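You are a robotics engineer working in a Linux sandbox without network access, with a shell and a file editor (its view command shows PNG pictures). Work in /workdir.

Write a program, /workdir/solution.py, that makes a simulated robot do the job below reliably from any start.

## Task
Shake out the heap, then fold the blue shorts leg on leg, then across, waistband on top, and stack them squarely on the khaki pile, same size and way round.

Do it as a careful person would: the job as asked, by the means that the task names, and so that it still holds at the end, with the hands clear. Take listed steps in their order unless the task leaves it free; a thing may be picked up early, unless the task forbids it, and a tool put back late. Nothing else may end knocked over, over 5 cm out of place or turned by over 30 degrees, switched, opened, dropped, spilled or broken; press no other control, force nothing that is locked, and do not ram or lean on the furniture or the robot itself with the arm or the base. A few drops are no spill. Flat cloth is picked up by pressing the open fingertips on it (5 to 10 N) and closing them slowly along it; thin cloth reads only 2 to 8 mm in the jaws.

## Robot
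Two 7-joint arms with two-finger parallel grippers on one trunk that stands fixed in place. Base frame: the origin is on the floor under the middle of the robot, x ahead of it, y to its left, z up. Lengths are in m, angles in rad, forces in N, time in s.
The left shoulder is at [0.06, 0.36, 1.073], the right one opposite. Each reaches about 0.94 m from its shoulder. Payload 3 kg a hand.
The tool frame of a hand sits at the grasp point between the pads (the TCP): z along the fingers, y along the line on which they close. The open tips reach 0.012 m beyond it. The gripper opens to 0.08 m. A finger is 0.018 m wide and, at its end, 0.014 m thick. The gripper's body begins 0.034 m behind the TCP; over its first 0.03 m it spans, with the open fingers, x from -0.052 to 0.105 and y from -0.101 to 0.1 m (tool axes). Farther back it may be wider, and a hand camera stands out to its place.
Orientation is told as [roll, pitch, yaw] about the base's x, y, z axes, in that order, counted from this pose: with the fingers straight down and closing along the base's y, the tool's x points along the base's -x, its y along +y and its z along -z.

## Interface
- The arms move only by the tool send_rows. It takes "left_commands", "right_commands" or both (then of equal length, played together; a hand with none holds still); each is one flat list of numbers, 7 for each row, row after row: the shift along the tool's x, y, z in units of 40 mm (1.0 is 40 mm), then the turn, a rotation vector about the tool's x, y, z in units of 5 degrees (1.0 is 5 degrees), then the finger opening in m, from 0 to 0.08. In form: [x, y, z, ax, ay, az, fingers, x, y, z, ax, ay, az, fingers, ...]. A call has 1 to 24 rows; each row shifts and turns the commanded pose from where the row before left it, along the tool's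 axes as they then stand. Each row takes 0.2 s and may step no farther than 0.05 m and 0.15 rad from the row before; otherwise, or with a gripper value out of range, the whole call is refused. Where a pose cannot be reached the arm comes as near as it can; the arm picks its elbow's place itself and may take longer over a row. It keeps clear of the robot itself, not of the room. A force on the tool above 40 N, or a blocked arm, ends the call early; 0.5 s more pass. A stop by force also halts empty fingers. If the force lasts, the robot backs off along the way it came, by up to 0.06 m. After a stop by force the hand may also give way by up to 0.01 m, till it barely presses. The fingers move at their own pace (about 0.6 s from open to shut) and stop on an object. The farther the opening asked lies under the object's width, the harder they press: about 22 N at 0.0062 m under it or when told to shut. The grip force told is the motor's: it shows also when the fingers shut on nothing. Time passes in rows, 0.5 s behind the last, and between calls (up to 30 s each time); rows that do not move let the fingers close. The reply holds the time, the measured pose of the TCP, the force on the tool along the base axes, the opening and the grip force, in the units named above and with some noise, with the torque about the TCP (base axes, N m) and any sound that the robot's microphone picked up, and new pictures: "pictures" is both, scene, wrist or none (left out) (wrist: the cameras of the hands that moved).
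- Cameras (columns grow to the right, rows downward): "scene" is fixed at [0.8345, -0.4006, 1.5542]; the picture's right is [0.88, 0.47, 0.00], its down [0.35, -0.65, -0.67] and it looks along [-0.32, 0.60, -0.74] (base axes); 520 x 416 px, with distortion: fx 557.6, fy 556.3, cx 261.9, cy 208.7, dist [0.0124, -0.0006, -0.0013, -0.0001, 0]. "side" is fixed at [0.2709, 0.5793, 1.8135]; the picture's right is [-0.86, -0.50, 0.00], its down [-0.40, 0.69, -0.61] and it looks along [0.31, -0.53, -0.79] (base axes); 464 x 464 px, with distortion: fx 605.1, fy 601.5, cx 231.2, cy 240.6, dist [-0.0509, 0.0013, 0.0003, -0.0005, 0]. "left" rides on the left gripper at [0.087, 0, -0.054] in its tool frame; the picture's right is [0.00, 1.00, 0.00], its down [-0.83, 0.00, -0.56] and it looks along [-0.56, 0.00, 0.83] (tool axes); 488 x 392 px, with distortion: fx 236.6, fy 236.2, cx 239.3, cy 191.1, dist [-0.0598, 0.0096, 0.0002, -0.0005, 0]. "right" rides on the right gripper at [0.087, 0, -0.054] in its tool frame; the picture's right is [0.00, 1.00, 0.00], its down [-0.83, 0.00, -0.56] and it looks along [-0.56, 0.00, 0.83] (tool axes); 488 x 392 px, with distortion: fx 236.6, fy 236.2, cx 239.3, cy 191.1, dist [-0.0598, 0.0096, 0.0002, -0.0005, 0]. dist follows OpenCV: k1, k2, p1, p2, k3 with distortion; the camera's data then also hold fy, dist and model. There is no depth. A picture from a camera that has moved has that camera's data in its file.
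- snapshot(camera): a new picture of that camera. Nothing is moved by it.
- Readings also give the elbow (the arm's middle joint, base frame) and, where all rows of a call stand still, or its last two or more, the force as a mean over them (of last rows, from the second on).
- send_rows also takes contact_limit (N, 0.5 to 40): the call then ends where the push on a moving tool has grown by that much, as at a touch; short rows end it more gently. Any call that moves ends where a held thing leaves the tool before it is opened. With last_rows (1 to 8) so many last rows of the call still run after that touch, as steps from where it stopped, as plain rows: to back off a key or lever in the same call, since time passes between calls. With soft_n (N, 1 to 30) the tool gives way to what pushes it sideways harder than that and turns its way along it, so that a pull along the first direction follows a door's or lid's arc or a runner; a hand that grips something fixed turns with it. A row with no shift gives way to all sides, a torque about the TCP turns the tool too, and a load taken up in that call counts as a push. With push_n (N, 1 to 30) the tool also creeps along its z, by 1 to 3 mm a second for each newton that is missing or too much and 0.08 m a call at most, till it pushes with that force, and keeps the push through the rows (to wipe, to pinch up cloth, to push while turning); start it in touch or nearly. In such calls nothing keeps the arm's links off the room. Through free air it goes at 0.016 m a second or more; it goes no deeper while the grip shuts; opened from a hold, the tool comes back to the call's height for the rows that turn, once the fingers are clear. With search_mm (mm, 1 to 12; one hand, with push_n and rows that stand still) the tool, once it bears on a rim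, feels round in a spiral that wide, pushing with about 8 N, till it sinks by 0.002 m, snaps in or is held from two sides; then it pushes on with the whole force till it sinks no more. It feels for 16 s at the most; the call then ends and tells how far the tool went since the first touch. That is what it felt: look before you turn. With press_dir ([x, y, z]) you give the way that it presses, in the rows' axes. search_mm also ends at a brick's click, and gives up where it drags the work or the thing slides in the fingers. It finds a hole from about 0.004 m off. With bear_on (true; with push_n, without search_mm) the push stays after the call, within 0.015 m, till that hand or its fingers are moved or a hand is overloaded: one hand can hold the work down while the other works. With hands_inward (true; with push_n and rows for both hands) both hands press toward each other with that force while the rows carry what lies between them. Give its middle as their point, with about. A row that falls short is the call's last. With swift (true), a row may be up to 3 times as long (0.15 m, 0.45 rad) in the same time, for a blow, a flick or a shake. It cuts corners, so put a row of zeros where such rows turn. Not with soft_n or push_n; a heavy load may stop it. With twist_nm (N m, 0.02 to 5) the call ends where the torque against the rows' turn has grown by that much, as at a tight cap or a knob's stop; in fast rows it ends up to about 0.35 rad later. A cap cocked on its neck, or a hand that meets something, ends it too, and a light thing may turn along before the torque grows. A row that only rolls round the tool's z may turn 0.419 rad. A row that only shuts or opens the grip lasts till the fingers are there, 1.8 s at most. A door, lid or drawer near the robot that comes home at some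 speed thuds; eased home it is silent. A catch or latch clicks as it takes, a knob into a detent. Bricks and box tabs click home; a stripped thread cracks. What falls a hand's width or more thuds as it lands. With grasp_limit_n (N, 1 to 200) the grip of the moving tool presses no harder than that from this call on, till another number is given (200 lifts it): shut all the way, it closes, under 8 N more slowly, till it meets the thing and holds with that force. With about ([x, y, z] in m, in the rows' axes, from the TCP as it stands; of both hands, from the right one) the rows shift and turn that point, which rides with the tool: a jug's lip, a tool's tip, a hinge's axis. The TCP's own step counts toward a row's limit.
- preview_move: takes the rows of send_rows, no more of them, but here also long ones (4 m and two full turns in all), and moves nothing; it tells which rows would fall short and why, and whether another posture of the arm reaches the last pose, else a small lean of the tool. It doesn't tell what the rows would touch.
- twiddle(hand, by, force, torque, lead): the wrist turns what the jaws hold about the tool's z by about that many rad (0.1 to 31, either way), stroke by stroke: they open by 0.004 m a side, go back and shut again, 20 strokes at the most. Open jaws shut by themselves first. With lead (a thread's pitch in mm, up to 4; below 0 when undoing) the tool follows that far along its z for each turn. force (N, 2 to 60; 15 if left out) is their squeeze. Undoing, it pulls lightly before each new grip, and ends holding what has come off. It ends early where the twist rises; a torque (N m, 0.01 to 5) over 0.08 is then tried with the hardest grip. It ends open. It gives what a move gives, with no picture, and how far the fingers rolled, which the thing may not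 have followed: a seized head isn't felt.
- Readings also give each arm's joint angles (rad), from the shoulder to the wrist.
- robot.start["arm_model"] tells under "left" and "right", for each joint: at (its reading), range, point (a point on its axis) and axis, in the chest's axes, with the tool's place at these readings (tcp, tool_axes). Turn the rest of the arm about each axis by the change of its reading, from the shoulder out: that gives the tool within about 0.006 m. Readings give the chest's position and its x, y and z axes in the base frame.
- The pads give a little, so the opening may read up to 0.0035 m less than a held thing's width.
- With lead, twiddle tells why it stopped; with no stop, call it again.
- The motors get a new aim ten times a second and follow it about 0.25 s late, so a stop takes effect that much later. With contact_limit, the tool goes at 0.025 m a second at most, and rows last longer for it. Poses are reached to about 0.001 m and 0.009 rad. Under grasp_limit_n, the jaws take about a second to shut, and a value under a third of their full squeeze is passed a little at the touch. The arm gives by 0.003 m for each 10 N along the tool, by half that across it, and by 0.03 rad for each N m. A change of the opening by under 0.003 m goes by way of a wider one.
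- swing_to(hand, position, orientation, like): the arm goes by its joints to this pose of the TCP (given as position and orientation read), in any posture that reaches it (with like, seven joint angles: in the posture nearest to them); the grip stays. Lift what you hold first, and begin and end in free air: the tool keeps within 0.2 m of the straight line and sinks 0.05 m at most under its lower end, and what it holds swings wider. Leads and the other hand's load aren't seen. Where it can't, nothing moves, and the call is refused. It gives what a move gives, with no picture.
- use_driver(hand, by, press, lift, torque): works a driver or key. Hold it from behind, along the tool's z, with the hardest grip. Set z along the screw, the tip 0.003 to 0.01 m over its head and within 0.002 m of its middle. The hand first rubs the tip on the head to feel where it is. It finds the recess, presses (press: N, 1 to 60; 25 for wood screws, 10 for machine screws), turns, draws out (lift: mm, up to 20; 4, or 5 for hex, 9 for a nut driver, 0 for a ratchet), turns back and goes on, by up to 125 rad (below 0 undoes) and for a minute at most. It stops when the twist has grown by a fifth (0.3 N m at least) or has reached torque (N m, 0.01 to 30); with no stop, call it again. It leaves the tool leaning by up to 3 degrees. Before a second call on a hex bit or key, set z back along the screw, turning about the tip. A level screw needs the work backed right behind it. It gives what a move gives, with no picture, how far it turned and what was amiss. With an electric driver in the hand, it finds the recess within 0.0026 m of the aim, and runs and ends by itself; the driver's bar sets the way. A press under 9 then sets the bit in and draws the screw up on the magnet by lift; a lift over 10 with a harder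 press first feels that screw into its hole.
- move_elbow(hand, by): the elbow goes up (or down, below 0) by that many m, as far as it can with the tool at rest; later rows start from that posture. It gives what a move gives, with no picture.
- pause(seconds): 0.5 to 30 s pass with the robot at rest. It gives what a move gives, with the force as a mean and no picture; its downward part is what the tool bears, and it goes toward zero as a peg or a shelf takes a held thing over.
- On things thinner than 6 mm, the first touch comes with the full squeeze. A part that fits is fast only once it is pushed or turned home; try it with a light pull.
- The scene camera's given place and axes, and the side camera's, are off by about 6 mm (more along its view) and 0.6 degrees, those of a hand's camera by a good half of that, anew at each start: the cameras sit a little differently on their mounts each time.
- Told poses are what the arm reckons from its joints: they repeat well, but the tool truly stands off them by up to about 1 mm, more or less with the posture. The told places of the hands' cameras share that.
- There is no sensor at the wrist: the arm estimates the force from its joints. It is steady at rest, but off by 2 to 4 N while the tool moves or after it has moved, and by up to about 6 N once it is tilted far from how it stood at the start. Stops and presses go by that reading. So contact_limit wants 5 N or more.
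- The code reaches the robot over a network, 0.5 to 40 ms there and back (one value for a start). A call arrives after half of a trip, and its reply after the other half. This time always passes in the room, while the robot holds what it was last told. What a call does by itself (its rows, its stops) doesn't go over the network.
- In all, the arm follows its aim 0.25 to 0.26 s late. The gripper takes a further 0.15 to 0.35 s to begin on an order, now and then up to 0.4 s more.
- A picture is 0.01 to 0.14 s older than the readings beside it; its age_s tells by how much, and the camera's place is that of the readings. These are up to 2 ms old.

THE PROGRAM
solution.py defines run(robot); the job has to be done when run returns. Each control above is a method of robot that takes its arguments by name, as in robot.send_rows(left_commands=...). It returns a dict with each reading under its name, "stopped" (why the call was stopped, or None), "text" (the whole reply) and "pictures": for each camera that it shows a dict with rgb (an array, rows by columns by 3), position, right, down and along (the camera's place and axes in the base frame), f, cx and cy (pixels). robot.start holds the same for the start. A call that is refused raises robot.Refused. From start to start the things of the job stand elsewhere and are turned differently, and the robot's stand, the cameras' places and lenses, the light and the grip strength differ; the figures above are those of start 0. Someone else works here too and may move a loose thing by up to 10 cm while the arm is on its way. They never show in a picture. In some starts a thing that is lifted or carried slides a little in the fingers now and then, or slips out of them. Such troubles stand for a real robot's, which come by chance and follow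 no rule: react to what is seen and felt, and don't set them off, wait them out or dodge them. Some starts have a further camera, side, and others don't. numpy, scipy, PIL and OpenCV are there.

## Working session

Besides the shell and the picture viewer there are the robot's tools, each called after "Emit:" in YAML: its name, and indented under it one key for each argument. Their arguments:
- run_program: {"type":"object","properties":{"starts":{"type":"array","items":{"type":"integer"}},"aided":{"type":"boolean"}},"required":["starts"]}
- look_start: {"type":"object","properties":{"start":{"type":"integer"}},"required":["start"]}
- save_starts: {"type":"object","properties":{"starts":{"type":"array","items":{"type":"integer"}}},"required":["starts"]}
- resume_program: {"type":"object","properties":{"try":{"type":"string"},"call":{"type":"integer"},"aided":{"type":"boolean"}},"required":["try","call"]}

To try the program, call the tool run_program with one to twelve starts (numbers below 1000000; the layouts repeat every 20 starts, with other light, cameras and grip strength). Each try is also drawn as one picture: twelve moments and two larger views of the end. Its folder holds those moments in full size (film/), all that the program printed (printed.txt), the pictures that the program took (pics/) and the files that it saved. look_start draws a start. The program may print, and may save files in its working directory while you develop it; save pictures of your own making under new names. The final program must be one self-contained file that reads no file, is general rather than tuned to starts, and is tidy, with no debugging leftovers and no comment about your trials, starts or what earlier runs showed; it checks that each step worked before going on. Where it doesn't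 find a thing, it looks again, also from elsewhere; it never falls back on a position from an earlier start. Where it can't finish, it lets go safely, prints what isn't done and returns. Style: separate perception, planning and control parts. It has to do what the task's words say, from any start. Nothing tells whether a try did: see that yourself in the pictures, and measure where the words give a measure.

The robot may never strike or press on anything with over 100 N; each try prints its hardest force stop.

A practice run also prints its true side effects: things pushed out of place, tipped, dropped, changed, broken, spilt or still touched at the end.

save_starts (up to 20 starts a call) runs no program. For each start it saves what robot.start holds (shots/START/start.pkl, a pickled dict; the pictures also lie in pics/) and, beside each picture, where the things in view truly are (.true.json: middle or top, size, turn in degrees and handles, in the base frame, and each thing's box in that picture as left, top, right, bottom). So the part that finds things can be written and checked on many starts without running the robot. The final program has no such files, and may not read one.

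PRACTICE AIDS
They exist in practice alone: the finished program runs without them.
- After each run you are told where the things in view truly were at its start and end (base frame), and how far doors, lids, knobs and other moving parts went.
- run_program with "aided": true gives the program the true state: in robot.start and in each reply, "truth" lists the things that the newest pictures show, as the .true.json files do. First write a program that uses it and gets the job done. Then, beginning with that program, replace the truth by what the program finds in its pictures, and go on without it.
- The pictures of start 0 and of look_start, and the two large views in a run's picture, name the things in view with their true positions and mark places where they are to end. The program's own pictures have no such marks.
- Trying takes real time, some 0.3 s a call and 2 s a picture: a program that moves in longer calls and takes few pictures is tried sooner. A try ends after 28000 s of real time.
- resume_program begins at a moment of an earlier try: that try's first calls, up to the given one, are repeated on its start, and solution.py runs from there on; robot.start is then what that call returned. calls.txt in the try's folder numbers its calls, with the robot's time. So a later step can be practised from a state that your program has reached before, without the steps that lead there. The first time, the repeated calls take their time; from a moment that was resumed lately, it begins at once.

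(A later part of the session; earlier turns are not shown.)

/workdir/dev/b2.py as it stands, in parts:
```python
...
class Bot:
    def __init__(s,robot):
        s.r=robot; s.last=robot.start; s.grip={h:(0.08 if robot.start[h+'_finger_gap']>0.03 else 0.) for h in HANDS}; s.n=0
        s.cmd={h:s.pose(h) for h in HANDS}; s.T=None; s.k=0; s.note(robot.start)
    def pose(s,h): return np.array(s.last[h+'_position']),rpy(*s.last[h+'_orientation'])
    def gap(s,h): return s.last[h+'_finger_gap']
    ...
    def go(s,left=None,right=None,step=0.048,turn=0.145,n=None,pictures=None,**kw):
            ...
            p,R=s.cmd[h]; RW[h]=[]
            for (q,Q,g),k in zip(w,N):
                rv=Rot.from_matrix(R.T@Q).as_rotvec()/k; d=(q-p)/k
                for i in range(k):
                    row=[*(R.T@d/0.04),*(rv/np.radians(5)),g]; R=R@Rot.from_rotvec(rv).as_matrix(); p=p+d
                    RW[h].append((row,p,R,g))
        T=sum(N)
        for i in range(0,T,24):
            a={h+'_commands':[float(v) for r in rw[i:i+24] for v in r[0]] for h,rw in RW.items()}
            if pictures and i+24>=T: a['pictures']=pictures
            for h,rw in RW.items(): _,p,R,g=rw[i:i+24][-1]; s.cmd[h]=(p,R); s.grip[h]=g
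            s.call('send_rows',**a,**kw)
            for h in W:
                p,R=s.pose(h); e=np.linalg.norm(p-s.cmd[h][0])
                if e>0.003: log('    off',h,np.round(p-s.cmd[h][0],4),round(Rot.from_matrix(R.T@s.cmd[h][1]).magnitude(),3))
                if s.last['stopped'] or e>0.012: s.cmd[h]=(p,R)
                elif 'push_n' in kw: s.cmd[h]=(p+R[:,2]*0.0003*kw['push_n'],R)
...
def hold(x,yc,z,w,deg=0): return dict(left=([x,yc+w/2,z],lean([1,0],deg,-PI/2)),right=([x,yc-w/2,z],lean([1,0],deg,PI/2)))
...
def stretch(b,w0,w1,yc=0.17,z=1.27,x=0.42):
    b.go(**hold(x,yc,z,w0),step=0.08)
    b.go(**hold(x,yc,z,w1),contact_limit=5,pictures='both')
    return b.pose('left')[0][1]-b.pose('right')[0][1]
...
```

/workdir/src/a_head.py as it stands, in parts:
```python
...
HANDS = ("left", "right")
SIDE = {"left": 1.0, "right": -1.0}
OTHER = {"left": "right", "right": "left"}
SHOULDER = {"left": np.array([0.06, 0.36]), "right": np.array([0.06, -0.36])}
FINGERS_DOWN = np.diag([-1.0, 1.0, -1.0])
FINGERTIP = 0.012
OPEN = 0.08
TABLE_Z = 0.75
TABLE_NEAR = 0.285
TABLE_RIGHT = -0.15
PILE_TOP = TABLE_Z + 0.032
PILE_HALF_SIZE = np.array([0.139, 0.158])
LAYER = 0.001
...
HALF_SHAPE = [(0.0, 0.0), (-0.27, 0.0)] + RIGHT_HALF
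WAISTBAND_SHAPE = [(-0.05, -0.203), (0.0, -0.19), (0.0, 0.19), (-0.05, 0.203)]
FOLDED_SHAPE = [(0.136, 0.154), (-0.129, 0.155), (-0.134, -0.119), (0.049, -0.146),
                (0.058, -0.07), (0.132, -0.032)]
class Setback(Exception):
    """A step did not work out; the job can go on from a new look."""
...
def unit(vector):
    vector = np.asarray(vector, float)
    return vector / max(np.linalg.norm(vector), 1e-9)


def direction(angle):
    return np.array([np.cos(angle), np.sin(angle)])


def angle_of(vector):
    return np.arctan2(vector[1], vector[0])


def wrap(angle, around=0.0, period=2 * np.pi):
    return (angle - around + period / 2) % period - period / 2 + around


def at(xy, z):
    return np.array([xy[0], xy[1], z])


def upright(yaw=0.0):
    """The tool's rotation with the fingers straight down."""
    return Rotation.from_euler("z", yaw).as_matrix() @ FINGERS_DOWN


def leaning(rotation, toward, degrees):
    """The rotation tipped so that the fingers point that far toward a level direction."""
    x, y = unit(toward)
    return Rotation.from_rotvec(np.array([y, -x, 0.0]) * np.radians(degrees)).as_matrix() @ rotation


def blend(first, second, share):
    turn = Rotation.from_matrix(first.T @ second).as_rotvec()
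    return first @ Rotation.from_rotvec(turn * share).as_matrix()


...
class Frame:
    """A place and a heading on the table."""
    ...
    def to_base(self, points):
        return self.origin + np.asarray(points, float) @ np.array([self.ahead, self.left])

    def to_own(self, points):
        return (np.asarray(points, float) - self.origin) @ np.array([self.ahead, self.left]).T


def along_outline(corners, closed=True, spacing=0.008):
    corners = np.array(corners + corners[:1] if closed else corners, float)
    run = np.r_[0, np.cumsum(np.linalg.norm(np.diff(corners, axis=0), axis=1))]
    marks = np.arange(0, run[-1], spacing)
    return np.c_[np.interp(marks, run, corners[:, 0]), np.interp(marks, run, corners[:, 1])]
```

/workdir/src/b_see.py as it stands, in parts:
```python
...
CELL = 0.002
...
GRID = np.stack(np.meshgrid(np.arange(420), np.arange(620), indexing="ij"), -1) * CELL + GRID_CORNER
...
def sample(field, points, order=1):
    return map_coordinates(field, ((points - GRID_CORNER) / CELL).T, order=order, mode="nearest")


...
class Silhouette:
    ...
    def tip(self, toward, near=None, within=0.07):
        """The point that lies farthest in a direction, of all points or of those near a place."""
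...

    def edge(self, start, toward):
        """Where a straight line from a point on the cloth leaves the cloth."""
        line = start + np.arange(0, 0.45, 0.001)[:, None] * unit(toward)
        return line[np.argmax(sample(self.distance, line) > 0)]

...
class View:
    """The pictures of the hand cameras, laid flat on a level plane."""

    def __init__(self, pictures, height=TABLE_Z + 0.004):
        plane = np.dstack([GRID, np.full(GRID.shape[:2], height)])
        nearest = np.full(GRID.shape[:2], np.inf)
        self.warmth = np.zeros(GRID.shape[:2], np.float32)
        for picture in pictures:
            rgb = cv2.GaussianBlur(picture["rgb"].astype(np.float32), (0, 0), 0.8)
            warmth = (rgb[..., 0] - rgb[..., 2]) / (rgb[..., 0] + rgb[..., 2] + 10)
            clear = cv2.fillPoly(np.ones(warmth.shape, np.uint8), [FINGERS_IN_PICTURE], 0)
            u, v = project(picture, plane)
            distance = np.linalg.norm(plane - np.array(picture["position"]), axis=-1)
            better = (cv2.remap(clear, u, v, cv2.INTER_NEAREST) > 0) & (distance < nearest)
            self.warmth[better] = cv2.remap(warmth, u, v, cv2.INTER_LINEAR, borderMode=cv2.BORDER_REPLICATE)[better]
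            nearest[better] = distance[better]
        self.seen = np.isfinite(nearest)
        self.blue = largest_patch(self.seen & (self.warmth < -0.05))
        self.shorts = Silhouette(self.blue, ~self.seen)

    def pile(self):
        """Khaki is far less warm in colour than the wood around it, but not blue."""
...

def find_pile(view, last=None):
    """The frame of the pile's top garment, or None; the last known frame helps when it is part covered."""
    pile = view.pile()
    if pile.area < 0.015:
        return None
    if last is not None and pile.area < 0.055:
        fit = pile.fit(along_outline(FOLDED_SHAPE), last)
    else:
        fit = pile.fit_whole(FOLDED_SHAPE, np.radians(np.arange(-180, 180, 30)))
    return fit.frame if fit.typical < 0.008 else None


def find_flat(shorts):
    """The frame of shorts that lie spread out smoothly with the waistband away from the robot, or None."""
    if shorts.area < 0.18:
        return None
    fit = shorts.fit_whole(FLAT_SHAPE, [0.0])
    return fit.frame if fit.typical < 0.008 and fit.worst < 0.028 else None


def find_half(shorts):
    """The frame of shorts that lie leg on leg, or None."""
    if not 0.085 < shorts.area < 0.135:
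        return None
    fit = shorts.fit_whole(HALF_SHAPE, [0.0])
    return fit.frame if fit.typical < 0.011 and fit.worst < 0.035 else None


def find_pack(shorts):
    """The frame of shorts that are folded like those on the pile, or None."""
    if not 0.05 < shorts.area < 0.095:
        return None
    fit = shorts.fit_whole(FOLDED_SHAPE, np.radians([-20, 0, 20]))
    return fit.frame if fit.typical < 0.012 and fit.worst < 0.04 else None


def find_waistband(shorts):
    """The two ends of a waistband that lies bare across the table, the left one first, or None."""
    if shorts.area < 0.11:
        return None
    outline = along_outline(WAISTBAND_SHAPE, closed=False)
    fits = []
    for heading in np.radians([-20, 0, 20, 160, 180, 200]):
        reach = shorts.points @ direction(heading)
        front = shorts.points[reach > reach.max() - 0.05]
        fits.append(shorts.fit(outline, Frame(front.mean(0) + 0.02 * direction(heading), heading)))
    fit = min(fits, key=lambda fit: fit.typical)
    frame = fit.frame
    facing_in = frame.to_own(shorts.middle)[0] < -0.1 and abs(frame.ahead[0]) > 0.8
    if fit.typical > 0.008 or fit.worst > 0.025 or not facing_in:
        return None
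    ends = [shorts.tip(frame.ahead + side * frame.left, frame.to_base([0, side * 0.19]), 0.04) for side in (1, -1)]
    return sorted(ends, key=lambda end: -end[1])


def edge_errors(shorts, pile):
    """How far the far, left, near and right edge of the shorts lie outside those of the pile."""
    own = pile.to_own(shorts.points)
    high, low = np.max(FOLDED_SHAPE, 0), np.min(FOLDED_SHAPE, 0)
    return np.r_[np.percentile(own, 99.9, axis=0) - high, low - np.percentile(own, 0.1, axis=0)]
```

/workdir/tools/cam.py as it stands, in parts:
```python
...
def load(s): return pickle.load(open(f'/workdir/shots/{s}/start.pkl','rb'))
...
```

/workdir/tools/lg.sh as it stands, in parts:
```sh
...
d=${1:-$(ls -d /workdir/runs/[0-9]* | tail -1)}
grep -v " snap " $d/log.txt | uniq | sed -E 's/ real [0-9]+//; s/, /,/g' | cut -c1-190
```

```bash
cd /workdir; python - <<'E'
import re
p='/workdir/src/b_see.py'; s=open(p).read()
i=s.index('def find_waistband'); j=s.index('def edge_errors')
s=s[:i]+'''def find_waistband(shorts, facing):
    """The left and right end of a bare waistband on the side of the shorts that faces that way, or None."""
    if shorts.area < 0.11:
        return None
    for turn, spread in np.radians([(0, 30), (12, 30), (-12, 30), (0, 18), (12, 18), (-12, 18)]):
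        ends = sorted((shorts.tip(direction(facing + turn + side * spread)) for side in (1, -1)), key=lambda end: -end[1])
        chord = np.linspace(*ends, 40)
        straight = np.abs(sample(shorts.distance, chord)).max() < 0.022
        pointed = all(shorts.cover(end, 0.045) < 0.42 for end in ends)
        if straight and pointed and 0.32 < np.linalg.norm(ends[0] - ends[1]) < 0.41:
            return ends
    return None


'''+s[j:]
s=s.replace('''    def edge(self, start, toward):''','''    def cover(self, point, radius):
        """The share of a disc that is covered."""
        return np.sum(np.linalg.norm(self.points - point, axis=1) < radius) * CELL ** 2 / (np.pi * radius ** 2)

    def edge(self, start, toward):''')
open(p,'w').write(s)
p='/workdir/src/a_head.py'; s=open(p).read()
s=s.replace('WAISTBAND_SHAPE = [(-0.05, -0.203), (0.0, -0.19), (0.0, 0.19), (-0.05, 0.203)]\n','')
s=s.replace('''def along_outline(corners, closed=True, spacing=0.008):
    corners = np.array(corners + corners[:1] if closed else corners, float)''','''def along_outline(corners, spacing=0.008):
    corners = np.array(corners + corners[:1], float)''')
open(p,'w').write(s)
E
cat > /tmp/t.py <<'E'
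import sys,glob,pickle,time,re,json
exec(open('/workdir/src/a_head.py').read()+open('/workdir/src/b_see.py').read())
for f in sorted(glob.glob('/workdir/runs/005*/k*laid.pkl')+glob.glob('/workdir/runs/005*/k*flat.pkl')):
    d=pickle.load(open(f,'rb')); pics=[d['pics'][h] for h in HANDS if h in d['pics']]
    s=View(pics).shorts
    if s.area<0.1: continue
    out=f'{f[14:-4]:24s}'
    for fc in (0,np.pi):
        w=find_waistband(s,fc)
        if w is not None:
            C=np.array(d['truth']['own_corners'])[2:,:2]; out+=f' facing {fc:.0f} err {[int(1e3*np.linalg.norm(C-e,axis=1).min()) for e in w]} len {np.linalg.norm(w[0]-w[1]):.3f} cover {[round(s.cover(e,0.045),2) for e in w]}'
    print(out)
E
python /tmp/t.py | cut -c1-260; grep -v "T \[" runs/010_start10/log.txt | sed -E 's/ real [0-9]+//; s/, /,/g' | cut -c1-150; head -12 runs/016_start10/calls.txt | cut -c1-200
```

```text
005_start0/k05_laid     
005_start0/k07_laid     
005_start0/k09_flat     
005_start1/k05_laid      facing 3 err [3, 6] len 0.337 cover [np.float64(0.34), np.float64(0.32)]
005_start1/k07_flat      facing 0 err [14, 14] len 0.360 cover [np.float64(0.39), np.float64(0.36)]
005_start10/k05_laid     facing 3 err [4, 13] len 0.330 cover [np.float64(0.33), np.float64(0.31)]
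005_start10/k07_flat     facing 0 err [4, 15] len 0.356 cover [np.float64(0.38), np.float64(0.34)]
005_start11/k05_laid    
005_start11/k07_laid    
005_start11/k09_flat    
005_start13/k05_laid    
005_start13/k07_laid    
005_start13/k09_flat    
005_start15/k09_flat    
005_start3/k05_laid      facing 3 err [7, 12] len 0.360 cover [np.float64(0.34), np.float64(0.31)]
005_start3/k07_flat      facing 0 err [16, 42] len 0.343 cover [np.float64(0.41), np.float64(0.39)]
#1 send 8r t 91.0 L[0.659,0.3588,0.9805] g0.08 F[-0.9,0.9,-1.3] R[0.3695,0.2011,0.981] g0.08 F[3.3,0.9,-0.3]
#2 send 9r t 93.3 L[0.7089,0.3535,0.7669] g0.0375 F[0.1,0.4,0.7] R[0.3585,0.4342,0.768] g0.04 F[2.9,0.1,3.3]
#3 send 7r t 95.4 L[0.7091,0.3387,0.7644] g0.0069 F[-0.9,3.1,5.4] R[0.3709,0.4246,0.7675] g0.0035 F[-1.3,-0.4,8.0]
    off right [0.001 0.003 0.001] 0.01
#4 send 8r t 98.1 L[0.7044,0.1537,0.9231] g0.003 F[-1.6,1.7,-2.0] R[0.3645,0.1582,0.9959] g0.0032 F[3.7,0.0,-0.2]
    off right [ 0.0012 -0.0019 -0.0025] 0.006
#5 snap 0r t 98.1 L[0.7044,0.1537,0.9231] g0.003 F[-1.6,1.7,-2.0] R[0.3645,0.1582,0.9959] g0.0032 F[3.7,0.0,-0.2]
#6 send 8r t 100.9 L[0.6994,-0.0292,0.7784] g0.003 F[-2.7,-1.1,1.0] R[0.3536,-0.106,0.7837] g0.0032 F[4.4,2.1,0.6]
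#7 snap 0r t 100.9 L[0.6994,-0.0292,0.7784] g0.003 F[-2.7,-1.1,1.0] R[0.3536,-0.106,0.7837] g0.0032 F[4.4,2.1,0.6]
#8 send 4r t 103.9 L[0.7002,-0.0697,0.8782] g0.08 F[0.1,1.4,-0.6] R[0.3243,-0.1365,0.8845] g0.08 F[0.3,0.3,0.9]
#9 send 5r t 107.0 L[0.7002,-0.0687,0.8778] g0.08 F[-1.0,0.3,-0.7] R[0.3987,-0.1093,1.014] g0.08 F[0.9,-0.5,-0.2]
    off right [-0.0213 -0.0093 -0.036 ] 0.297
#10 send 6r t 109.5 L[0.4397,0.3285,1.1691] g0.08 F[-0.3,0.3,0.5] R[0.4396,-0.0183,1.1699] g0.08 F[1.2,0.4,0.5]
KEEP 1 half
#11 snap 0r t 109.5 L[0.4397,0.3285,1.1691] g0.08 F[-0.3,0.3,0.5] R[0.4396,-0.0183,1.1699] g0.08 F[1.2,0.4,0.5]
1 2.1 s send_rows
2 4.7 s send_rows
3 8.9 s send_rows
4 12.6 s send_rows
5 15.0 s send_rows
6 17.0 s send_rows
7 21.3 s send_rows
8 26.0 s send_rows
9 29.3 s send_rows
10 31.4 s send_rows
11 36.0 s send_rows
12 38.5 s send_rows
```

```bash
cd /workdir; cat > /tmp/t.py <<'E'
import sys,glob,pickle,time,re,json
exec(open('/workdir/src/a_head.py').read()+open('/workdir/src/b_see.py').read())
for f in ['005_start10/k07_flat','005_start1/k07_flat','005_start3/k07_flat']:
    d=pickle.load(open(f'/workdir/runs/{f}.pkl','rb')); s=View([d['pics'][h] for h in HANDS]).shorts; F=find_flat(s)
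    print(f,F,d['truth']['own_corners'])
    for side in (1,-1): print('  hem',s.tip(-F.ahead+side*F.left,F.to_base([-0.46,side*0.3])).round(3),'hip',s.edge(F.to_base([-0.09,0]),side*F.left).round(3))
d=pickle.load(open(f'/workdir/runs/010_start10/k01_half.pkl','rb')); s=View([d['pics'][h] for h in HANDS]).shorts; F=find_half(s); print(F,d['truth'])
m=F.to_base([-0.268,-0.12]); print(s.edge(m,F.left),s.edge(m,-F.left),[s.edge(F.to_base([-0.2,c]),F.ahead) for c in(-0.02,-0.08,-0.14)],[s.edge(F.to_base([-0.2,c]),-F.ahead) for c in(-0.07,-0.15,-0.22)])
E
python /tmp/t.py
```

```text
005_start10/k07_flat Frame(origin=array([0.79982151, 0.14622344]), heading=np.float64(-0.02192338909743219)) [[0.348, 0.45, 0.756], [0.325, -0.15, 0.76], [0.778, -0.048, 0.769], [0.784, 0.319, 0.772]]
  hem [0.35  0.454] hip [0.714 0.355]
  hem [ 0.334 -0.138] hip [ 0.705 -0.069]
005_start1/k07_flat Frame(origin=array([0.79665295, 0.14173119]), heading=np.float64(0.025246449917230684)) [[0.331, 0.421, 0.764], [0.339, -0.168, 0.763], [0.787, -0.052, 0.766], [0.777, 0.325, 0.773]]
  hem [0.326 0.424] hip [0.701 0.356]
  hem [ 0.338 -0.17 ] hip [ 0.712 -0.083]
005_start3/k07_flat Frame(origin=array([0.81308981, 0.14074971]), heading=np.float64(0.04254944882886491)) [[0.339, 0.407, 0.765], [0.355, -0.169, 0.763], [0.791, -0.054, 0.781], [0.784, 0.32, 0.776]]
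  hem [0.342 0.408] hip [0.714 0.348]
  hem [ 0.366 -0.17 ] hip [ 0.732 -0.079]
Frame(origin=array([0.80061089, 0.15448174]), heading=np.float64(-0.014328634911803473)) {'name': 'blue work shorts', 'centre': [0.567, 0.023, 0.757], 'corners': [[0.339, 0.127, 0.762], [0.326, -0.15, 0.758], [0.784, -0.05, 0.758], [0.805, 0.146, 0.757]], 'top_z': 0.782, 'own_corners': [[0.361, -0.099, 0.774], [0.326, -0.15, 0.758], [0.778, -0.048, 0.768], [0.773, -0.005, 0.763]], 'lies_open': 0.5, 'neck': [0.805, 0.138, 0.752]}
[0.53265273 0.15932158] [ 0.52876981 -0.1116506 ] [array([0.80932341, 0.13435484]), array([0.79946464, 0.07448995]), array([0.80160464, 0.01445312])] [array([0.33865525, 0.0910942 ]), array([0.33850889, 0.01108808]), array([ 0.33650602, -0.05889041])]
```

```bash
cd /workdir/src; python - <<'E'
p='b_see.py'; s=open(p).read()
s=s.replace('shorts.cover(end, 0.045) < 0.42','shorts.cover(end, 0.045) < 0.44').replace('0.32 < np.linalg.norm(ends[0]','0.30 < np.linalg.norm(ends[0]')
s=s.replace('''"""The pictures of the hand cameras, laid flat on a level plane."""''','''"""The pictures of the hand cameras, laid flat on the table at a height, or at one for each cell."""''')
s=s.replace('np.full(GRID.shape[:2], height)])','np.broadcast_to(height, GRID.shape[:2])])')
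s=s.replace('''def find_pile(view''','''def beside_pile(pile, points):
    """How far points are from the pile's footprint; zero on it."""
    return np.linalg.norm(np.maximum(np.abs(pile.to_own(points)) - PILE_HALF_SIZE, 0), axis=-1)


def draped_height(pile):
    """The height of the rim of a pack that lies on the pile, on the table or across both."""
    return TABLE_Z + 0.01 + (PILE_TOP - TABLE_Z) * np.clip(1 - beside_pile(pile, GRID) / 0.08, 0, 1)


def find_pile(view''')
open(p,'w').write(s)
E
cat > c_plan.py <<'E'
# ======================================================================================
# Planning
# ======================================================================================

X_AXIS, Y_AXIS = np.eye(2)
WORK_Y = 0.135
EASY_REACH = 0.775
FULL_REACH = 0.905
HEM_SPAN = 0.585
WAIST_SPAN = 0.345
CROSS_FOLD = 0.266
LAY_TRAVEL = 0.29
PACK_BALANCE = np.array([-0.021, 0.019])
PACK_GYRATION = 0.11


class Way(NamedTuple):
    """A waypoint of one hand; what is left out stays as it is."""
    position: Optional[np.ndarray] = None
    rotation: Optional[np.ndarray] = None
    opening: Optional[float] = None


class Pinch(NamedTuple):
    """Open fingertips set on the cloth, and how far the hand shifts while they close."""
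    position: np.ndarray
    rotation: np.ndarray
    opening: float
    shift: np.ndarray


def reach_of(hand, point):
    return np.linalg.norm(point[:2] - SHOULDER[hand])


def camera_out(hand):
    """The yaw at which the fingers close along x and the camera is on the hand's own side."""
    return -SIDE[hand] * np.pi / 2


def outward(hand, point, degrees):
    return leaning(upright(camera_out(hand)), np.asarray(point[:2]) - SHOULDER[hand], degrees)


def in_step(*poses):
    """The paths of both hands from a series of poses of the pair."""
    return {hand: [pose[hand] for pose in poses] for hand in HANDS}


def level_rotation(hand, point, yaw):
    """Leans as far as the reach asks, about the closing line only, so that both tips touch together."""
    axis = upright(yaw)[:2, 0]
    gain = axis @ unit(point - SHOULDER[hand])
    lack = max(0.0, reach_of(hand, point) - EASY_REACH)
    degrees = np.degrees(np.arcsin(min(1.0, lack / 0.17 / max(abs(gain), 0.3))))
    return leaning(upright(yaw), axis * (1 if gain > 0 else -1), min(degrees, 42 if gain < 0 else 30))


def plan_pinch(point, rotation, opening, pile, thickness, shift=(0.0, 0.0)):
    tips = point + np.outer([-1, 1], rotation[:2, 1]) * (opening / 2 + 0.007)
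    support = PILE_TOP if beside_pile(pile, tips).min() < 0.015 else TABLE_Z
    position = at(point - FINGERTIP * rotation[:2, 2], support + thickness + FINGERTIP + 0.0025)
    return Pinch(position, rotation, opening, at(shift, 0.0))


def plan_edge_pinch(hand, edge, inward, bite, yaw_near, pile, thickness, overhang=0.008):
    """The inner finger keeps its place on the cloth while the outer one brings the edge to it."""
    inward = unit(inward)
    point = edge + inward * (bite - overhang) / 2
    rotation = level_rotation(hand, point, wrap(angle_of(inward) - np.pi / 2, yaw_near, np.pi))
    opening = bite + overhang
    return plan_pinch(point, rotation, opening, pile, thickness, inward * (opening / 2 - 0.003))


def plan_first_pinch(shorts, pile, misses):
    """The hand and the pinch for the most outlying tip of the heap that is on the table and in reach."""
    options = []
    for angle in np.radians(np.arange(0, 360, 15)):
        tip = shorts.tip(direction(angle))
        inward = shorts.inward(tip)
        options.append((np.linalg.norm(tip - shorts.middle), tip + inward * (0.028 + 0.015 * misses), inward))
    on_table = shorts.points[(shorts.points[:, 0] > TABLE_NEAR + 0.06) & (shorts.points[:, 1] > TABLE_RIGHT + 0.05)]
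    if len(on_table):
        options.append((0.0, on_table[np.linalg.norm(on_table - on_table.mean(0), axis=1).argmin()], Y_AXIS))
    for _, point, inward in sorted(options, key=lambda option: -option[0]):
        hand = "left" if point[1] > WORK_Y else "right"
        if point[0] > TABLE_NEAR + 0.055 and point[1] > TABLE_RIGHT + 0.04 and reach_of(hand, point) < 0.81:
            yaw = wrap(angle_of(inward), camera_out(hand), np.pi)
            return hand, plan_pinch(point, level_rotation(hand, point, yaw), 0.06, pile, 0.015)
    raise Setback("no part of the shorts is in reach")


def plan_hang(hand, shake):
    """Lifts the shorts clear, then draws them to the hand's own side so that their lowest tip trails out."""
    side = SIDE[hand]
    top = np.array([0.48, WORK_Y - side * 0.03, 1.52])
    touch = np.array([0.50, WORK_Y - side * 0.13, 1.43])
    end = np.array([0.50, WORK_Y + side * 0.26, 1.02 if shake else 1.13])
    lift = [Way(top, outward(hand, top, 55))]
    jolts = [Way(top - [0, 0, drop]) for drop in (0.13, 0, 0.13, 0)] if shake else []
    return lift, jolts, [Way(touch, outward(hand, touch, 47)), Way(end, upright(camera_out(hand)))]


def plan_tail_pinch(hand, shorts, pile):
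    """The pinch for the trailing tip of shorts that the other hand holds up."""
    if not len(shorts.points):
        raise Setback("the hanging shorts are not in view")
    side = SIDE[hand]
    tip = shorts.tip(side * Y_AXIS)
    inward = shorts.inward(tip)
    point = tip + 0.025 * inward
    if not (TABLE_NEAR + 0.05 < point[0] < 0.72 and TABLE_RIGHT + 0.02 < point[1] < 0.45):
        raise Setback("the tip of the shorts does not lie free on the table")
    yaw = camera_out(hand) + side * np.clip(side * wrap(angle_of(inward) - camera_out(hand)), -0.6, 0.9)
    return tip, plan_pinch(point, level_rotation(hand, point, yaw), 0.06, pile, 4 * LAYER)


def plan_waist_pinches(shorts, ends, pile):
    pinches = {}
    for hand, end, other in zip(HANDS, ends, ends[::-1]):
        point = end + 0.028 * shorts.inward(end)
        yaw = wrap(angle_of(other - end), camera_out(hand))
        pinches[hand] = plan_pinch(point, level_rotation(hand, point, yaw), 0.05, pile, 2 * LAYER)
    return pinches


def spread_pose(x, y, z, span, lean=0.0):
    return {hand: Way(np.array([x, y + SIDE[hand] * span / 2, z]), leaning(upright(camera_out(hand)), X_AXIS, lean))
            for hand in HANDS}


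def plan_shake(y, z, span):
    strokes = [(0.06, 0.06), (-0.03, -0.04), (0.06, 0.06), (-0.03, -0.04), (0.0, 0.0)]
    return in_step(*(spread_pose(0.42 + dx, y, z + dz, span) for dx, dz in strokes))


def plan_spread_lay(y, span):
    """Sets the lower edge down at the table's near side and lays the rest away from the robot."""
    return in_step(spread_pose(0.30, y, TABLE_Z + 0.47, span), spread_pose(0.30, y, TABLE_Z + 0.39, span),
                   spread_pose(0.68, y, TABLE_Z + 0.08, span, 10), spread_pose(0.76, y, TABLE_Z + 0.025, span, 15))


def plan_leg_fold(shorts, flat, pile):
    """Pinches at the left hip and the left hem corner, and where each hand sets its part down."""
    ahead, left = flat.ahead, flat.left
    hips = [shorts.edge(flat.to_base([-0.09, 0.0]), side * left) for side in (1, -1)]
    hems = [shorts.tip(side * left - ahead, flat.to_base([-0.46, side * 0.30])) for side in (1, -1)]
    pinches = {"left": plan_edge_pinch("left", hips[0], -left, 0.03, 0.0, pile, 2 * LAYER),
               "right": plan_edge_pinch("right", hems[0], ahead - left, 0.04, np.radians(225), pile, 2 * LAYER, 0.0)}
    goals = {"left": Way(at(hips[1] + 0.028 * left, TABLE_Z + 0.03), leaning(upright(flat.heading), left, 15)),
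             "right": Way(at(hems[1] + 0.018 * ahead + 0.022 * left, TABLE_Z + 0.035),
                          leaning(upright(flat.heading + np.radians(135)), ahead + left, 25))}
    return pinches, goals


def plan_arc(start, goal, steps=16):
    height = 0.42 * np.linalg.norm(goal.position - start.position)
    shares = (1 - np.cos(np.linspace(0, np.pi, steps + 1)[1:])) / 2
    return [Way(start.position + share * (goal.position - start.position)
                + [0, 0, height * max(np.sin(np.pi * share), 0.0) ** 0.8],
                blend(start.rotation, goal.rotation, share)) for share in shares]


def fold_pose(line, span, heights, forward, splay):
    """Both hands on the cross fold, the right one at the line's origin; splayed so that the forearms stay apart."""
    pose = {}
    for hand, y, z, tilt, spread in zip(HANDS, (span, 0.0), heights, forward, splay):
        rotation = leaning(upright(line.heading + camera_out(hand)), -SIDE[hand] * line.left, spread)
        pose[hand] = Way(at(line.to_base([0.0, y]), z), leaning(rotation, line.ahead, tilt))
    return pose


def plan_cross_pinches(shorts, half, pile):
    """Wide pinches through all layers, near both ends of the line of the cross fold."""
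    middle = half.to_base([-CROSS_FOLD, -0.12])
    rotations = fold_pose(half, 0.0, (0, 0), (0, 0), (13, 4))
    return {hand: plan_pinch(shorts.edge(middle, SIDE[hand] * half.left) - SIDE[hand] * 0.037 * half.left,
                             rotations[hand].rotation, 0.076, pile, 4 * LAYER, SIDE[hand] * 0.003 * half.ahead)
            for hand in HANDS}


def plan_cross_lift(line, span):
    higher = Frame(line.to_base([0.025, 0.025]), line.heading)
    return in_step(fold_pose(line, span, (0.87, 0.87), (0, 0), (13, 6)),
                   fold_pose(higher, span, (1.04, 1.04), (10, 10), (12, 12)))


def plan_cross_lay(span, pile):
    """Carries the hanging pack beside the pile and lays it toward the robot with its left edge on the pile."""
    heading = np.clip(pile.heading, np.radians(-15), np.radians(10))
    overlap = pile.to_base([0.08, 0.04 - PILE_HALF_SIZE[1]])
    end = Frame(Frame(overlap, heading).to_base([-0.23, -span]), heading)
    while reach_of("right", end.to_base([LAY_TRAVEL, 0.0])) > FULL_REACH:
        end.origin = end.to_base([-0.003, 0.0] if end.to_base([0.0, span])[0] > 0.38 else [0.0, -0.003])

    def pose(out, heights, forward):
        return fold_pose(Frame(end.to_base([out, 0.0]), heading), span, heights, forward, (8, 15))

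    carry = in_step(pose(LAY_TRAVEL - 0.05, (1.08, 1.08), (35, 45)), pose(LAY_TRAVEL, (1.05, 1.05), (45, 55)))
    lay = in_step(pose(LAY_TRAVEL, (1.01, 1.01), (45, 55)), pose(0.22, (0.93, 0.93), (45, 50)),
                  pose(0.13, (0.87, 0.87), (35, 40)), pose(0.04, (0.825, 0.815), (20, 28)),
                  pose(0.0, (0.815, 0.803), (15, 25)))
    return carry, lay, end


def towed(pack, grip, goal, steps=20):
    """Where a pack ends up that slides on its support while one point of it is drawn straight to a goal."""
    lever = grip - PACK_BALANCE
    step = (goal - pack.to_base(grip)) / steps
    heading = pack.heading
    for _ in range(steps):
        x, y = Frame(np.zeros(2), heading).to_base(lever)
        heading += (x * step[1] - y * step[0]) / (PACK_GYRATION ** 2 + lever @ lever)
    return Frame(Frame(goal, heading).to_base(-grip), heading)


def mismatch(pack, pile):
    """The offset of the middles and, as a length, of the headings."""
    return np.r_[pack.origin - pile.origin, 0.15 * wrap(pack.heading - pile.heading)]


class Tow(NamedTuple):
    """A place on the pack's rim in its own frame, the way in from there, the bite and where to draw it."""
    rim: np.ndarray
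    inward: np.ndarray
    bite: float
    goal: np.ndarray
    result: Frame


def plan_tow(pack, pile):
    """The straight pull at the left edge or at the fold that brings the pack nearest to the pile, or None."""
    far = np.linalg.norm(pack.origin - pile.origin) > 0.08
    places = [((x, 0.155), -Y_AXIS) for x in (np.arange(-0.06, 0.051, 0.01) if far else np.arange(-0.09, 0.101, 0.02))]
    if not far:
        places += [((-0.131, y), X_AXIS) for y in np.arange(-0.08, 0.121, 0.02)]
    bite = 0.055 if far else 0.04
    tows = []
    for rim, inward in places:
        grip = rim + bite * inward
        goal = least_squares(lambda point: mismatch(towed(pack, grip, point), pile), pile.to_base(grip)).x
        pull = pack.to_own(goal) - grip
        if unit(pull) @ unit(grip - PACK_BALANCE) > 0.4:
            tows.append(Tow(np.array(rim), inward, bite, goal, towed(pack, grip, goal)))
    return min(tows, key=lambda tow: np.linalg.norm(mismatch(tow.result, pile)), default=None)


E
cat > d_ctl.py <<'E'
# ======================================================================================
# Control
# ======================================================================================

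ROWS_PER_CALL = 24
PLAIN_STEP, PLAIN_TURN, SWIFT_TURN = 0.048, 0.145, 0.3
EMPTY_GAP = 0.0012


class Unreached(Setback):
    """An arm stopped short of its path."""


class Arms:
    """Turns waypoints into rows, and watches that the arms follow them and keep hold."""

    def __init__(self, robot):
        self.robot = robot
        self.reading = robot.start
        self.aim = {hand: self.measured(hand, OPEN) for hand in HANDS}
        self.holding = set()

    def measured(self, hand, opening):
        rotation = Rotation.from_euler("xyz", self.reading[hand + "_orientation"]).as_matrix() @ FINGERS_DOWN
        return Way(np.array(self.reading[hand + "_position"]), rotation, opening)

    def position(self, hand):
        return self.aim[hand].position

    def gap(self, hand):
        return self.reading[hand + "_finger_gap"]

    def span(self):
        return np.linalg.norm(self.position("left") - self.position("right"))

    def move(self, paths, step=PLAIN_STEP, **options):
        """Plays the paths together; tells whether a touch that was asked for ended them early."""
        turn = PLAIN_TURN
        if step > PLAIN_STEP:
            turn, options = SWIFT_TURN, dict(options, swift=True)
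        poses = self._interpolate(paths, step, turn)
        for first in range(0, max(map(len, poses.values())), ROWS_PER_CALL):
            if self._send({hand: ways[first:first + ROWS_PER_CALL] for hand, ways in poses.items()}, options):
                return True
        return False

    def travel(self, goals):
        """Takes empty hands through free air, one at a time if they get in each other's way."""
        for group in [tuple(goals)] + 2 * [(hand,) for hand in goals]:
            paths = {hand: self._route(hand, goals[hand]) for hand in group}
            try:
                self.move(paths, 0.1)
            except Unreached:
                continue
            if all(np.linalg.norm(self.position(hand) - goal.position) < 0.015 for hand, goal in goals.items()):
                return
        for hand, goal in goals.items():
            self._swing(hand, goal)

    def pinch(self, pinches, push=6):
        """Presses the open fingertips on the cloth and closes them slowly along it."""
        self.move({hand: [Way(pinch.position + [0, 0, 0.07], pinch.rotation, pinch.opening)]
                   + [Way(pinch.position + [0, 0, lift]) for lift in (0.02, 0.005, 0.0)]
                   for hand, pinch in pinches.items()}, 0.08)
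        self.move({hand: [Way(), Way()] + [Way(pinch.position + share * pinch.shift, None, (1 - share) * pinch.opening)
                                           for share in np.linspace(0, 1, 7)[1:]]
                   for hand, pinch in pinches.items()}, push_n=push)
        self.holding |= set(pinches)
        self._check_holds()

    def let_go(self, retreats, opening=0.05):
        """Opens the hands, draws them out of the cloth by the given level shifts and lifts them."""
        self.holding -= set(retreats)
        paths = {}
        for hand, retreat in retreats.items():
            here, rotation, _ = self.aim[hand]
            raised = blend(rotation, upright(angle_of(rotation[:2, 1]) - np.pi / 2), 0.6)
            paths[hand] = [Way(opening=opening), Way(here + at(retreat, 0.008)),
                           Way(here + at(np.multiply(retreat, 1.5), 0.1), raised, OPEN)]
        self.move(paths)

    def pictures(self, hands):
        return [self.robot.snapshot(camera=hand)["pictures"][hand] for hand in hands]

    def _route(self, hand, goal):
        """Rises before it crosses the table, and makes a wide turn by way of the middle of the wrist's range."""
        here, rotation, _ = self.aim[hand]
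        risen = at(here, max(here[2], TABLE_Z + 0.12))
        wide = Rotation.from_matrix(rotation.T @ goal.rotation).magnitude() > 2.5
        between = upright(camera_out(hand)) if wide else blend(rotation, goal.rotation, 0.5)
        return [Way(risen), Way((risen + goal.position) / 2, between), goal]

    def _swing(self, hand, goal):
        angles = Rotation.from_matrix(goal.rotation @ FINGERS_DOWN).as_euler("xyz")
        try:
            self.reading = self.robot.swing_to(hand=hand, position=goal.position.tolist(), orientation=angles.tolist(),
                                               like=self.robot.start[hand + "_joint angles"])
        except self.robot.Refused as refusal:
            raise Unreached(f"the {hand} arm finds no way: {refusal}") from refusal
        self.aim[hand] = self.measured(hand, self.aim[hand].opening)

    def _interpolate(self, paths, step, turn):
        poses = {hand: [self.aim[hand]] for hand in paths}
        for index in range(max(map(len, paths.values()))):
            legs = {}
            for hand, path in paths.items():
                start, way = poses[hand][-1], path[index] if index < len(path) else Way()
                legs[hand] = start, Way(*(old if new is None else new for old, new in zip(start, way)))
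            count = int(np.ceil(max(max(np.linalg.norm(end.position - start.position) / step,
                                        Rotation.from_matrix(start.rotation.T @ end.rotation).magnitude() / turn, 1)
                                    for start, end in legs.values())))
            for hand, (start, end) in legs.items():
                poses[hand] += [Way(start.position + share * (end.position - start.position),
                                    blend(start.rotation, end.rotation, share), end.opening)
                                for share in np.arange(1, count + 1) / count]
        return {hand: ways[1:] for hand, ways in poses.items()}

    def _send(self, poses, options):
        commands = {}
        for hand, ways in poses.items():
            rows = []
            for before, after in zip([self.aim[hand]] + ways, ways):
                shift = before.rotation.T @ (after.position - before.position) / 0.04
                turn = Rotation.from_matrix(before.rotation.T @ after.rotation).as_rotvec(degrees=True) / 5
                rows += [*shift, *turn, after.opening]
            commands[hand + "_commands"] = [float(value) for value in rows]
        try:
            self.reading = self.robot.send_rows(**commands, **options)
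        except self.robot.Refused as refusal:
            raise Unreached(f"a move was refused: {refusal}") from refusal
        stop = self.reading["stopped"]
        behind = [hand for hand, ways in poses.items() if not self._follow(hand, ways[-1], stop, options.get("push_n"))]
        self._check_holds(stop)
        if stop and "contact_limit" in options:
            return True
        if stop or behind:
            raise Unreached(stop or f"the {behind[0]} arm fell short of its path")
        return False

    def _follow(self, hand, way, stop, push):
        """Notes where the hand is now commanded to be, and tells whether it got where it was sent."""
        real = self.measured(hand, way.opening)
        if push:
            self.aim[hand] = real._replace(position=real.position + 0.0003 * push * real.rotation[:, 2])
            return True
        arrived = (np.linalg.norm(real.position - way.position) < 0.012
                   and Rotation.from_matrix(real.rotation.T @ way.rotation).magnitude() < 0.08)
        self.aim[hand] = way if arrived and not stop else real
        return arrived

    def _check_holds(self, stop=None):
        dropped = str(stop) if stop and "left the tool" in str(stop) else ""
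        lost = {hand for hand in self.holding if self.gap(hand) < EMPTY_GAP or f"({hand} hand)" in dropped}
        if lost:
            self.holding -= lost
            raise Setback(f"the {' and the '.join(sorted(lost))} hand holds no cloth")


E
cat > e_job.py <<'E'
# ======================================================================================
# The job
# ======================================================================================

MOST_STEPS = 40
MOST_SHAKES = 8
HEM_TAIL = 0.42
EDGE_TOLERANCE = 0.022
SURVEY = {"left": Way(np.array([0.44, 0.33, 1.17]), leaning(upright(), -X_AXIS, 8), OPEN),
          "right": Way(np.array([0.44, -0.02, 1.17]), leaning(upright(), -X_AXIS, 8), OPEN)}
PARKED = {"left": Way(np.array([0.42, 0.52, 1.10]), upright(), OPEN),
          "right": Way(np.array([0.42, -0.25, 1.10]), upright(), OPEN)}
LOOKOUTS = [("left", (0.58, 0.58)), ("left", (0.60, 0.80)), ("right", (0.58, -0.12)), ("left", (0.68, 0.25))]


class Job:
    """Each step looks at what the one before it left, does its part and returns the step to go on with."""

    def __init__(self, robot):
        self.arms = Arms(robot)
        self.pile = None
        self.shakes = 0
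        self.misses = 0
        self.relays = 0
        self.tows = 0

    def run(self):
        step = self.shake_out
        for _ in range(MOST_STEPS):
            try:
                step = step()
            except Setback as setback:
                print(f"{step.__name__}: {setback}")
                step = self.recover(step)
            if step is None:
                return True
            if self.shakes >= MOST_SHAKES and step == self.shake_out:
                break
        return False

    # Looking

    def note_pile(self, picture):
        self.pile = find_pile(View([picture], PILE_TOP), self.pile) or self.pile

    def look_at(self, hand, place):
        pose = Way(np.array([place[0] - 0.04, place[1], 1.12]), leaning(upright(), -X_AXIS, 12), OPEN)
        self.arms.travel({OTHER[hand]: PARKED[OTHER[hand]], hand: pose})
        return self.arms.pictures([hand])[0]

    def survey(self, height=TABLE_Z + 0.004):
        """The shorts, seen by both hands; what is not found at once is looked for from other places."""
        self.arms.travel(SURVEY)
        pictures = self.arms.pictures(HANDS)
        self.note_pile(pictures[0])
        shorts = View(pictures, height).shorts
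        for hand, place in LOOKOUTS:
            if shorts.area and self.pile:
                break
            pictures.append(self.look_at(hand, place))
            self.note_pile(pictures[-1])
            shorts = View(pictures, height).shorts
        if not shorts.area or not self.pile:
            self.shakes += MOST_SHAKES // 2
            raise Setback(f"the {'khaki pile is' if shorts.area else 'blue shorts are'} not to be seen")
        return shorts

    # Shaking out

    def shake_out(self):
        """Hands the shorts over by their lowest tip until they hang by the hem corners, and lays them down."""
        self.shakes += 1
        self.relays = self.tows = 0
        holder = next(iter(self.arms.holding), None) or self.pick_up()
        for handover in range(4):
            picker = OTHER[holder]
            tip, pinch = plan_tail_pinch(picker, self.hang(holder, shake=handover == 0), self.pile)
            self.arms.pinch({picker: pinch})
            if handover == 3 or (handover > 0 and abs(tip[1] - self.arms.position(holder)[1]) > HEM_TAIL):
                break
            self.hand_over(holder, picker)
            holder = picker
        span = min(self.arms.span(), HEM_SPAN)
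        self.arms.move(in_step(spread_pose(0.42, WORK_Y + 0.03, 1.27, span - 0.02)), 0.08)
        self.shake_and_lay(WORK_Y + 0.03, span)
        return self.turn_over

    def pick_up(self):
        hand, pinch = plan_first_pinch(self.survey(TABLE_Z + 0.02), self.pile, self.misses % 3)
        self.misses += 1
        self.arms.travel({OTHER[hand]: PARKED[OTHER[hand]], hand: Way(pinch.position + [0, 0, 0.14], pinch.rotation)})
        self.arms.pinch({hand: pinch})
        self.misses = 0
        return hand

    def hang(self, holder, shake):
        """Lets the shorts hang from one hand, trails them on the table and looks at them with the other."""
        picker = OTHER[holder]
        lift, jolts, trail = plan_hang(holder, shake)
        here = self.arms.position(holder)
        rise = Way(at([np.clip(here[0], 0.42, 0.58), here[1]], max(here[2], 1.0)))
        self.arms.move({holder: [rise] + lift, picker: [PARKED[picker]]}, 0.09)
        if jolts:
            self.arms.move({holder: jolts}, 0.14)
        lookout = Way(np.array([0.42, WORK_Y + SIDE[picker] * 0.23, 1.05]))
        self.arms.move({holder: trail, picker: [Way(), lookout]}, 0.07)
        return View(self.arms.pictures([picker])).shorts

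    def hand_over(self, holder, picker):
        """The hands come nearer to each other while one rises, so that the cloth is never pulled taut."""
        self.arms.move({picker: [Way(self.arms.position(picker) + [0, 0, 0.2])],
                        holder: [Way(at(self.arms.position(holder)[:2] - SIDE[holder] * 0.03 * Y_AXIS, 1.0))]}, 0.08)
        self.arms.holding.discard(holder)
        self.arms.move({holder: [Way(opening=OPEN), Way(), Way(self.arms.position(holder) + [0, 0, 0.08])]})

    def shake_and_lay(self, y, span):
        self.arms.move(plan_shake(y, 1.27, span), 0.14)
        self.arms.move(plan_spread_lay(y, span))
        self.arms.let_go({hand: 0.012 * X_AXIS for hand in HANDS})

    def turn_over(self):
        shorts = self.survey()
        return self.spread_by_waistband(shorts, find_waistband(shorts, np.pi))

    def spread_by_waistband(self, shorts, ends):
        if ends is None or self.relays >= 3:
            print("The waistband does not lie free; shaking out again.")
            return self.shake_out
        self.relays += 1
        pinches = plan_waist_pinches(shorts, ends, self.pile)
        self.arms.pinch(pinches)
        span = min(self.arms.span(), WAIST_SPAN - 0.04)
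        self.arms.move({hand: [Way(self.arms.position(hand) + [0, 0, 0.12])] for hand in HANDS}, 0.08)
        self.arms.move(in_step(spread_pose(0.42, WORK_Y, 1.27, span)), 0.08)
        self.arms.move(in_step(spread_pose(0.42, WORK_Y, 1.27, WAIST_SPAN)), contact_limit=5)
        self.shake_and_lay(WORK_Y + 0.005, max(span, self.arms.span() - 0.008))
        return self.fold_legs

    # Folding

    def fold_legs(self):
        shorts = self.survey()
        flat = find_flat(shorts)
        if flat is None or abs(flat.heading) > np.radians(10) or np.abs(flat.origin - [0.80, WORK_Y]).max() > 0.04:
            print("The shorts do not lie flat in the middle of the table yet.")
            return self.spread_by_waistband(shorts, find_waistband(shorts, 0.0))
        pinches, goals = plan_leg_fold(shorts, flat, self.pile)
        self.arms.travel({"left": Way(at(pinches["left"].position, 0.98) - [0.04, 0, 0], upright()),
                          "right": Way(np.array([0.37, 0.20, 0.98]), upright(2.2))})
        self.arms.pinch(pinches)
        self.arms.move({hand: plan_arc(self.arms.aim[hand], goals[hand]) for hand in HANDS}, 0.08)
        self.arms.let_go({"left": -0.025 * flat.left, "right": -0.02 * (flat.left + flat.ahead)}, 0.035)
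        return self.fold_across

    def fold_across(self):
        shorts = self.survey()
        half = find_half(shorts)
        if half is None:
            print("The legs do not lie on each other.")
            return self.fold_legs
        pinches = plan_cross_pinches(shorts, half, self.pile)
        self.arms.travel({hand: Way(at(pinch.position, 1.0) + [-0.03, SIDE[hand] * 0.04, 0], pinch.rotation)
                          for hand, pinch in pinches.items()})
        self.arms.pinch(pinches, push=9)
        span = self.arms.span()
        self.arms.move(plan_cross_lift(Frame(self.arms.position("right")[:2], half.heading), span))
        carry, lay, end = plan_cross_lay(span, self.pile)
        self.arms.move(carry)
        self.arms.move(lay, 0.04)
        self.arms.let_go({hand: -0.015 * end.ahead for hand in HANDS})
        self.arms.travel({"right": Way(np.array([0.42, 0.03, 1.10]), leaning(upright(np.pi / 2), Y_AXIS, 20))})
        return self.stack

    # Stacking

    def stack(self):
        """Draws the pack by its edge until it lies squarely on the pile."""
        picture = self.look_at("left", self.pile.origin - (0 if self.tows else 0.1 * Y_AXIS))
        self.note_pile(picture)
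        shorts = View([picture], draped_height(self.pile)).shorts
        pack = find_pack(shorts)
        if pack is None:
            print("The pack is out of shape.")
            return self.shake_out
        errors = edge_errors(shorts, self.pile)
        print("Far, left, near and right edge beyond the pile's, in mm:", np.round(errors * 1000))
        offset = np.linalg.norm(mismatch(pack, self.pile))
        tow = plan_tow(pack, self.pile) if offset > 0.011 and self.tows < 5 else None
        if tow is None or np.linalg.norm(mismatch(tow.result, self.pile)) > offset - 0.005:
            return None if np.abs(errors).max() < EDGE_TOLERANCE else self.shake_out
        self.tows += 1
        self.draw(shorts, pack, tow)
        return self.stack

    def draw(self, shorts, pack, tow):
        inward = pack.to_base(tow.inward) - pack.origin
        rim = shorts.edge(pack.to_base(tow.rim + 0.06 * tow.inward), -inward)
        pinch = plan_edge_pinch("left", rim, inward, tow.bite, -np.pi / 4, self.pile, 10 * LAYER)
        self.arms.pinch({"left": pinch}, push=8)
        here, rotation, _ = self.arms.aim["left"]
        turn = tow.result.heading - pack.heading
        start = at(here, max(here[2], PILE_TOP + 0.02) + 0.008)
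        goal = at(tow.result.to_base(pack.to_own(here[:2])), start[2])
        self.arms.move({"left": [Way(start), Way(goal, Rotation.from_euler("z", turn).as_matrix() @ rotation)]}, 0.03)
        self.arms.let_go({"left": -0.015 * direction(angle_of(inward) + turn)}, tow.bite)

    # Setbacks

    def recover(self, step):
        """Frees all hands but one that has the shorts in the air, and tells the step to go on with."""
        arms = self.arms
        aloft = [hand for hand in HANDS if hand in arms.holding and arms.position(hand)[2] > TABLE_Z + 0.1]
        try:
            arms.let_go({hand: np.zeros(2) for hand in HANDS if hand not in aloft[:1] and arms.aim[hand].opening < OPEN})
        except Setback as setback:
            print(f"recover: {setback}")
        return self.shake_out if arms.holding else step

    def put_down(self):
        """Sets down whatever is still held and takes both hands clear."""
        try:
            for hand in tuple(self.arms.holding):
                self.arms.move({hand: [Way(np.array([0.55, WORK_Y, 0.95]), upright(camera_out(hand)))]})
                self.arms.let_go({hand: np.zeros(2)})
            self.arms.travel(PARKED)
        except Setback as setback:
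            print(f"put_down: {setback}")


def run(robot):
    job = Job(robot)
    done = job.run()
    job.put_down()
    print("Done: the shorts lie folded on the khaki pile." if done else
          "Not done: the shorts do not lie neatly folded on the khaki pile.")
E
cat > z_harness.py <<'E'


# ---- development harness ----
import time, pickle, builtins
_log = open('log.txt', 'a', buffering=1)
_state = dict(n=0, k=0, T=None, K=None)
def print(*a):
    builtins.print(*a); builtins.print('>>', *a, file=_log)
class _Spy:
    def __init__(s, r):
        s._r = r; s.start = r.start; s.Refused = r.Refused; s._note(r.start)
    def _note(s, o):
        for t in o.get('truth', []):
            if 'blue' in t['name']:
                if t != _state['T']: builtins.print('   T', t['own_corners'], 'neck', t['neck'], 'open', t['lies_open'], 'top', t['top_z'], file=_log)
                _state['T'] = t
            elif 'khaki' in t['name'] and t['centre'][2] > 0.766: _state['K'] = t
    def __getattr__(s, name):
        def f(**kw):
            t = time.time(); _state['n'] += 1
            L = getattr(s._r, name)(**kw)
            if name != 'snapshot':
                nr = len(kw.get('left_commands', kw.get('right_commands', []))) // 7
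                builtins.print(f"#{_state['n']} {name[:4]} {nr}r real {time.time()-t:.0f} t {L['clock']} L{L['left_position']} g{L['left_finger_gap']} F{L['left_wrist_force']} R{L['right_position']} g{L['right_finger_gap']} F{L['right_wrist_force']}", file=_log)
                builtins.print('   q', L['left_joint angles'], L['right_joint angles'], file=_log)
                for l in L['text'].split('\n'):
                    if not l.startswith(('left', 'right', 'chest', 'clock', 'taken', 'stops so')): builtins.print('    |', l[:300], file=_log)
            s._note(L)
            return L
        return f
_pictures = Arms.pictures
def _pics(self, hands):
    out = _pictures(self, hands); _state['k'] += 1
    pickle.dump(dict(pics=dict(zip(hands, out)), truth=_state['T'], khaki=_state['K'], call=_state['n']), open(f"k{_state['k']:02d}_{_state['step']}.pkl", 'wb'))
    builtins.print('KEEP', _state['k'], _state['step'], 'after call', _state['n'], file=_log)
    return out
Arms.pictures = _pics
def _wrap(name):
    f = getattr(Job, name)
    def g(self):
        _state['step'] = name.replace('_', ''); builtins.print('STEP', name, 'after call', _state['n'], file=_log)
        if name == _STOP: return None
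        return f(self)
    g.__name__ = name; setattr(Job, name, g)
for _n in ('shake_out', 'turn_over', 'fold_legs', 'fold_across', 'stack'): _wrap(_n)
_run = run
def run(robot):
    _run(_Spy(robot))
_STOP = None
E
cat > /workdir/tools/mk.sh <<'E'
#!/bin/bash
# mk.sh [pure | python lines appended after the harness]
cd /workdir/src; cat a_head.py b_see.py c_plan.py d_ctl.py e_job.py > ../solution.py
if [ "$1" != pure ]; then cat z_harness.py >> ../solution.py; for l in "$@"; do echo "$l" >> ../solution.py; done; fi
python -m py_compile ../solution.py && wc -l ../solution.py
E
chmod +x /workdir/tools/mk.sh; /workdir/tools/mk.sh
```

```text
1019 ../solution.py
```

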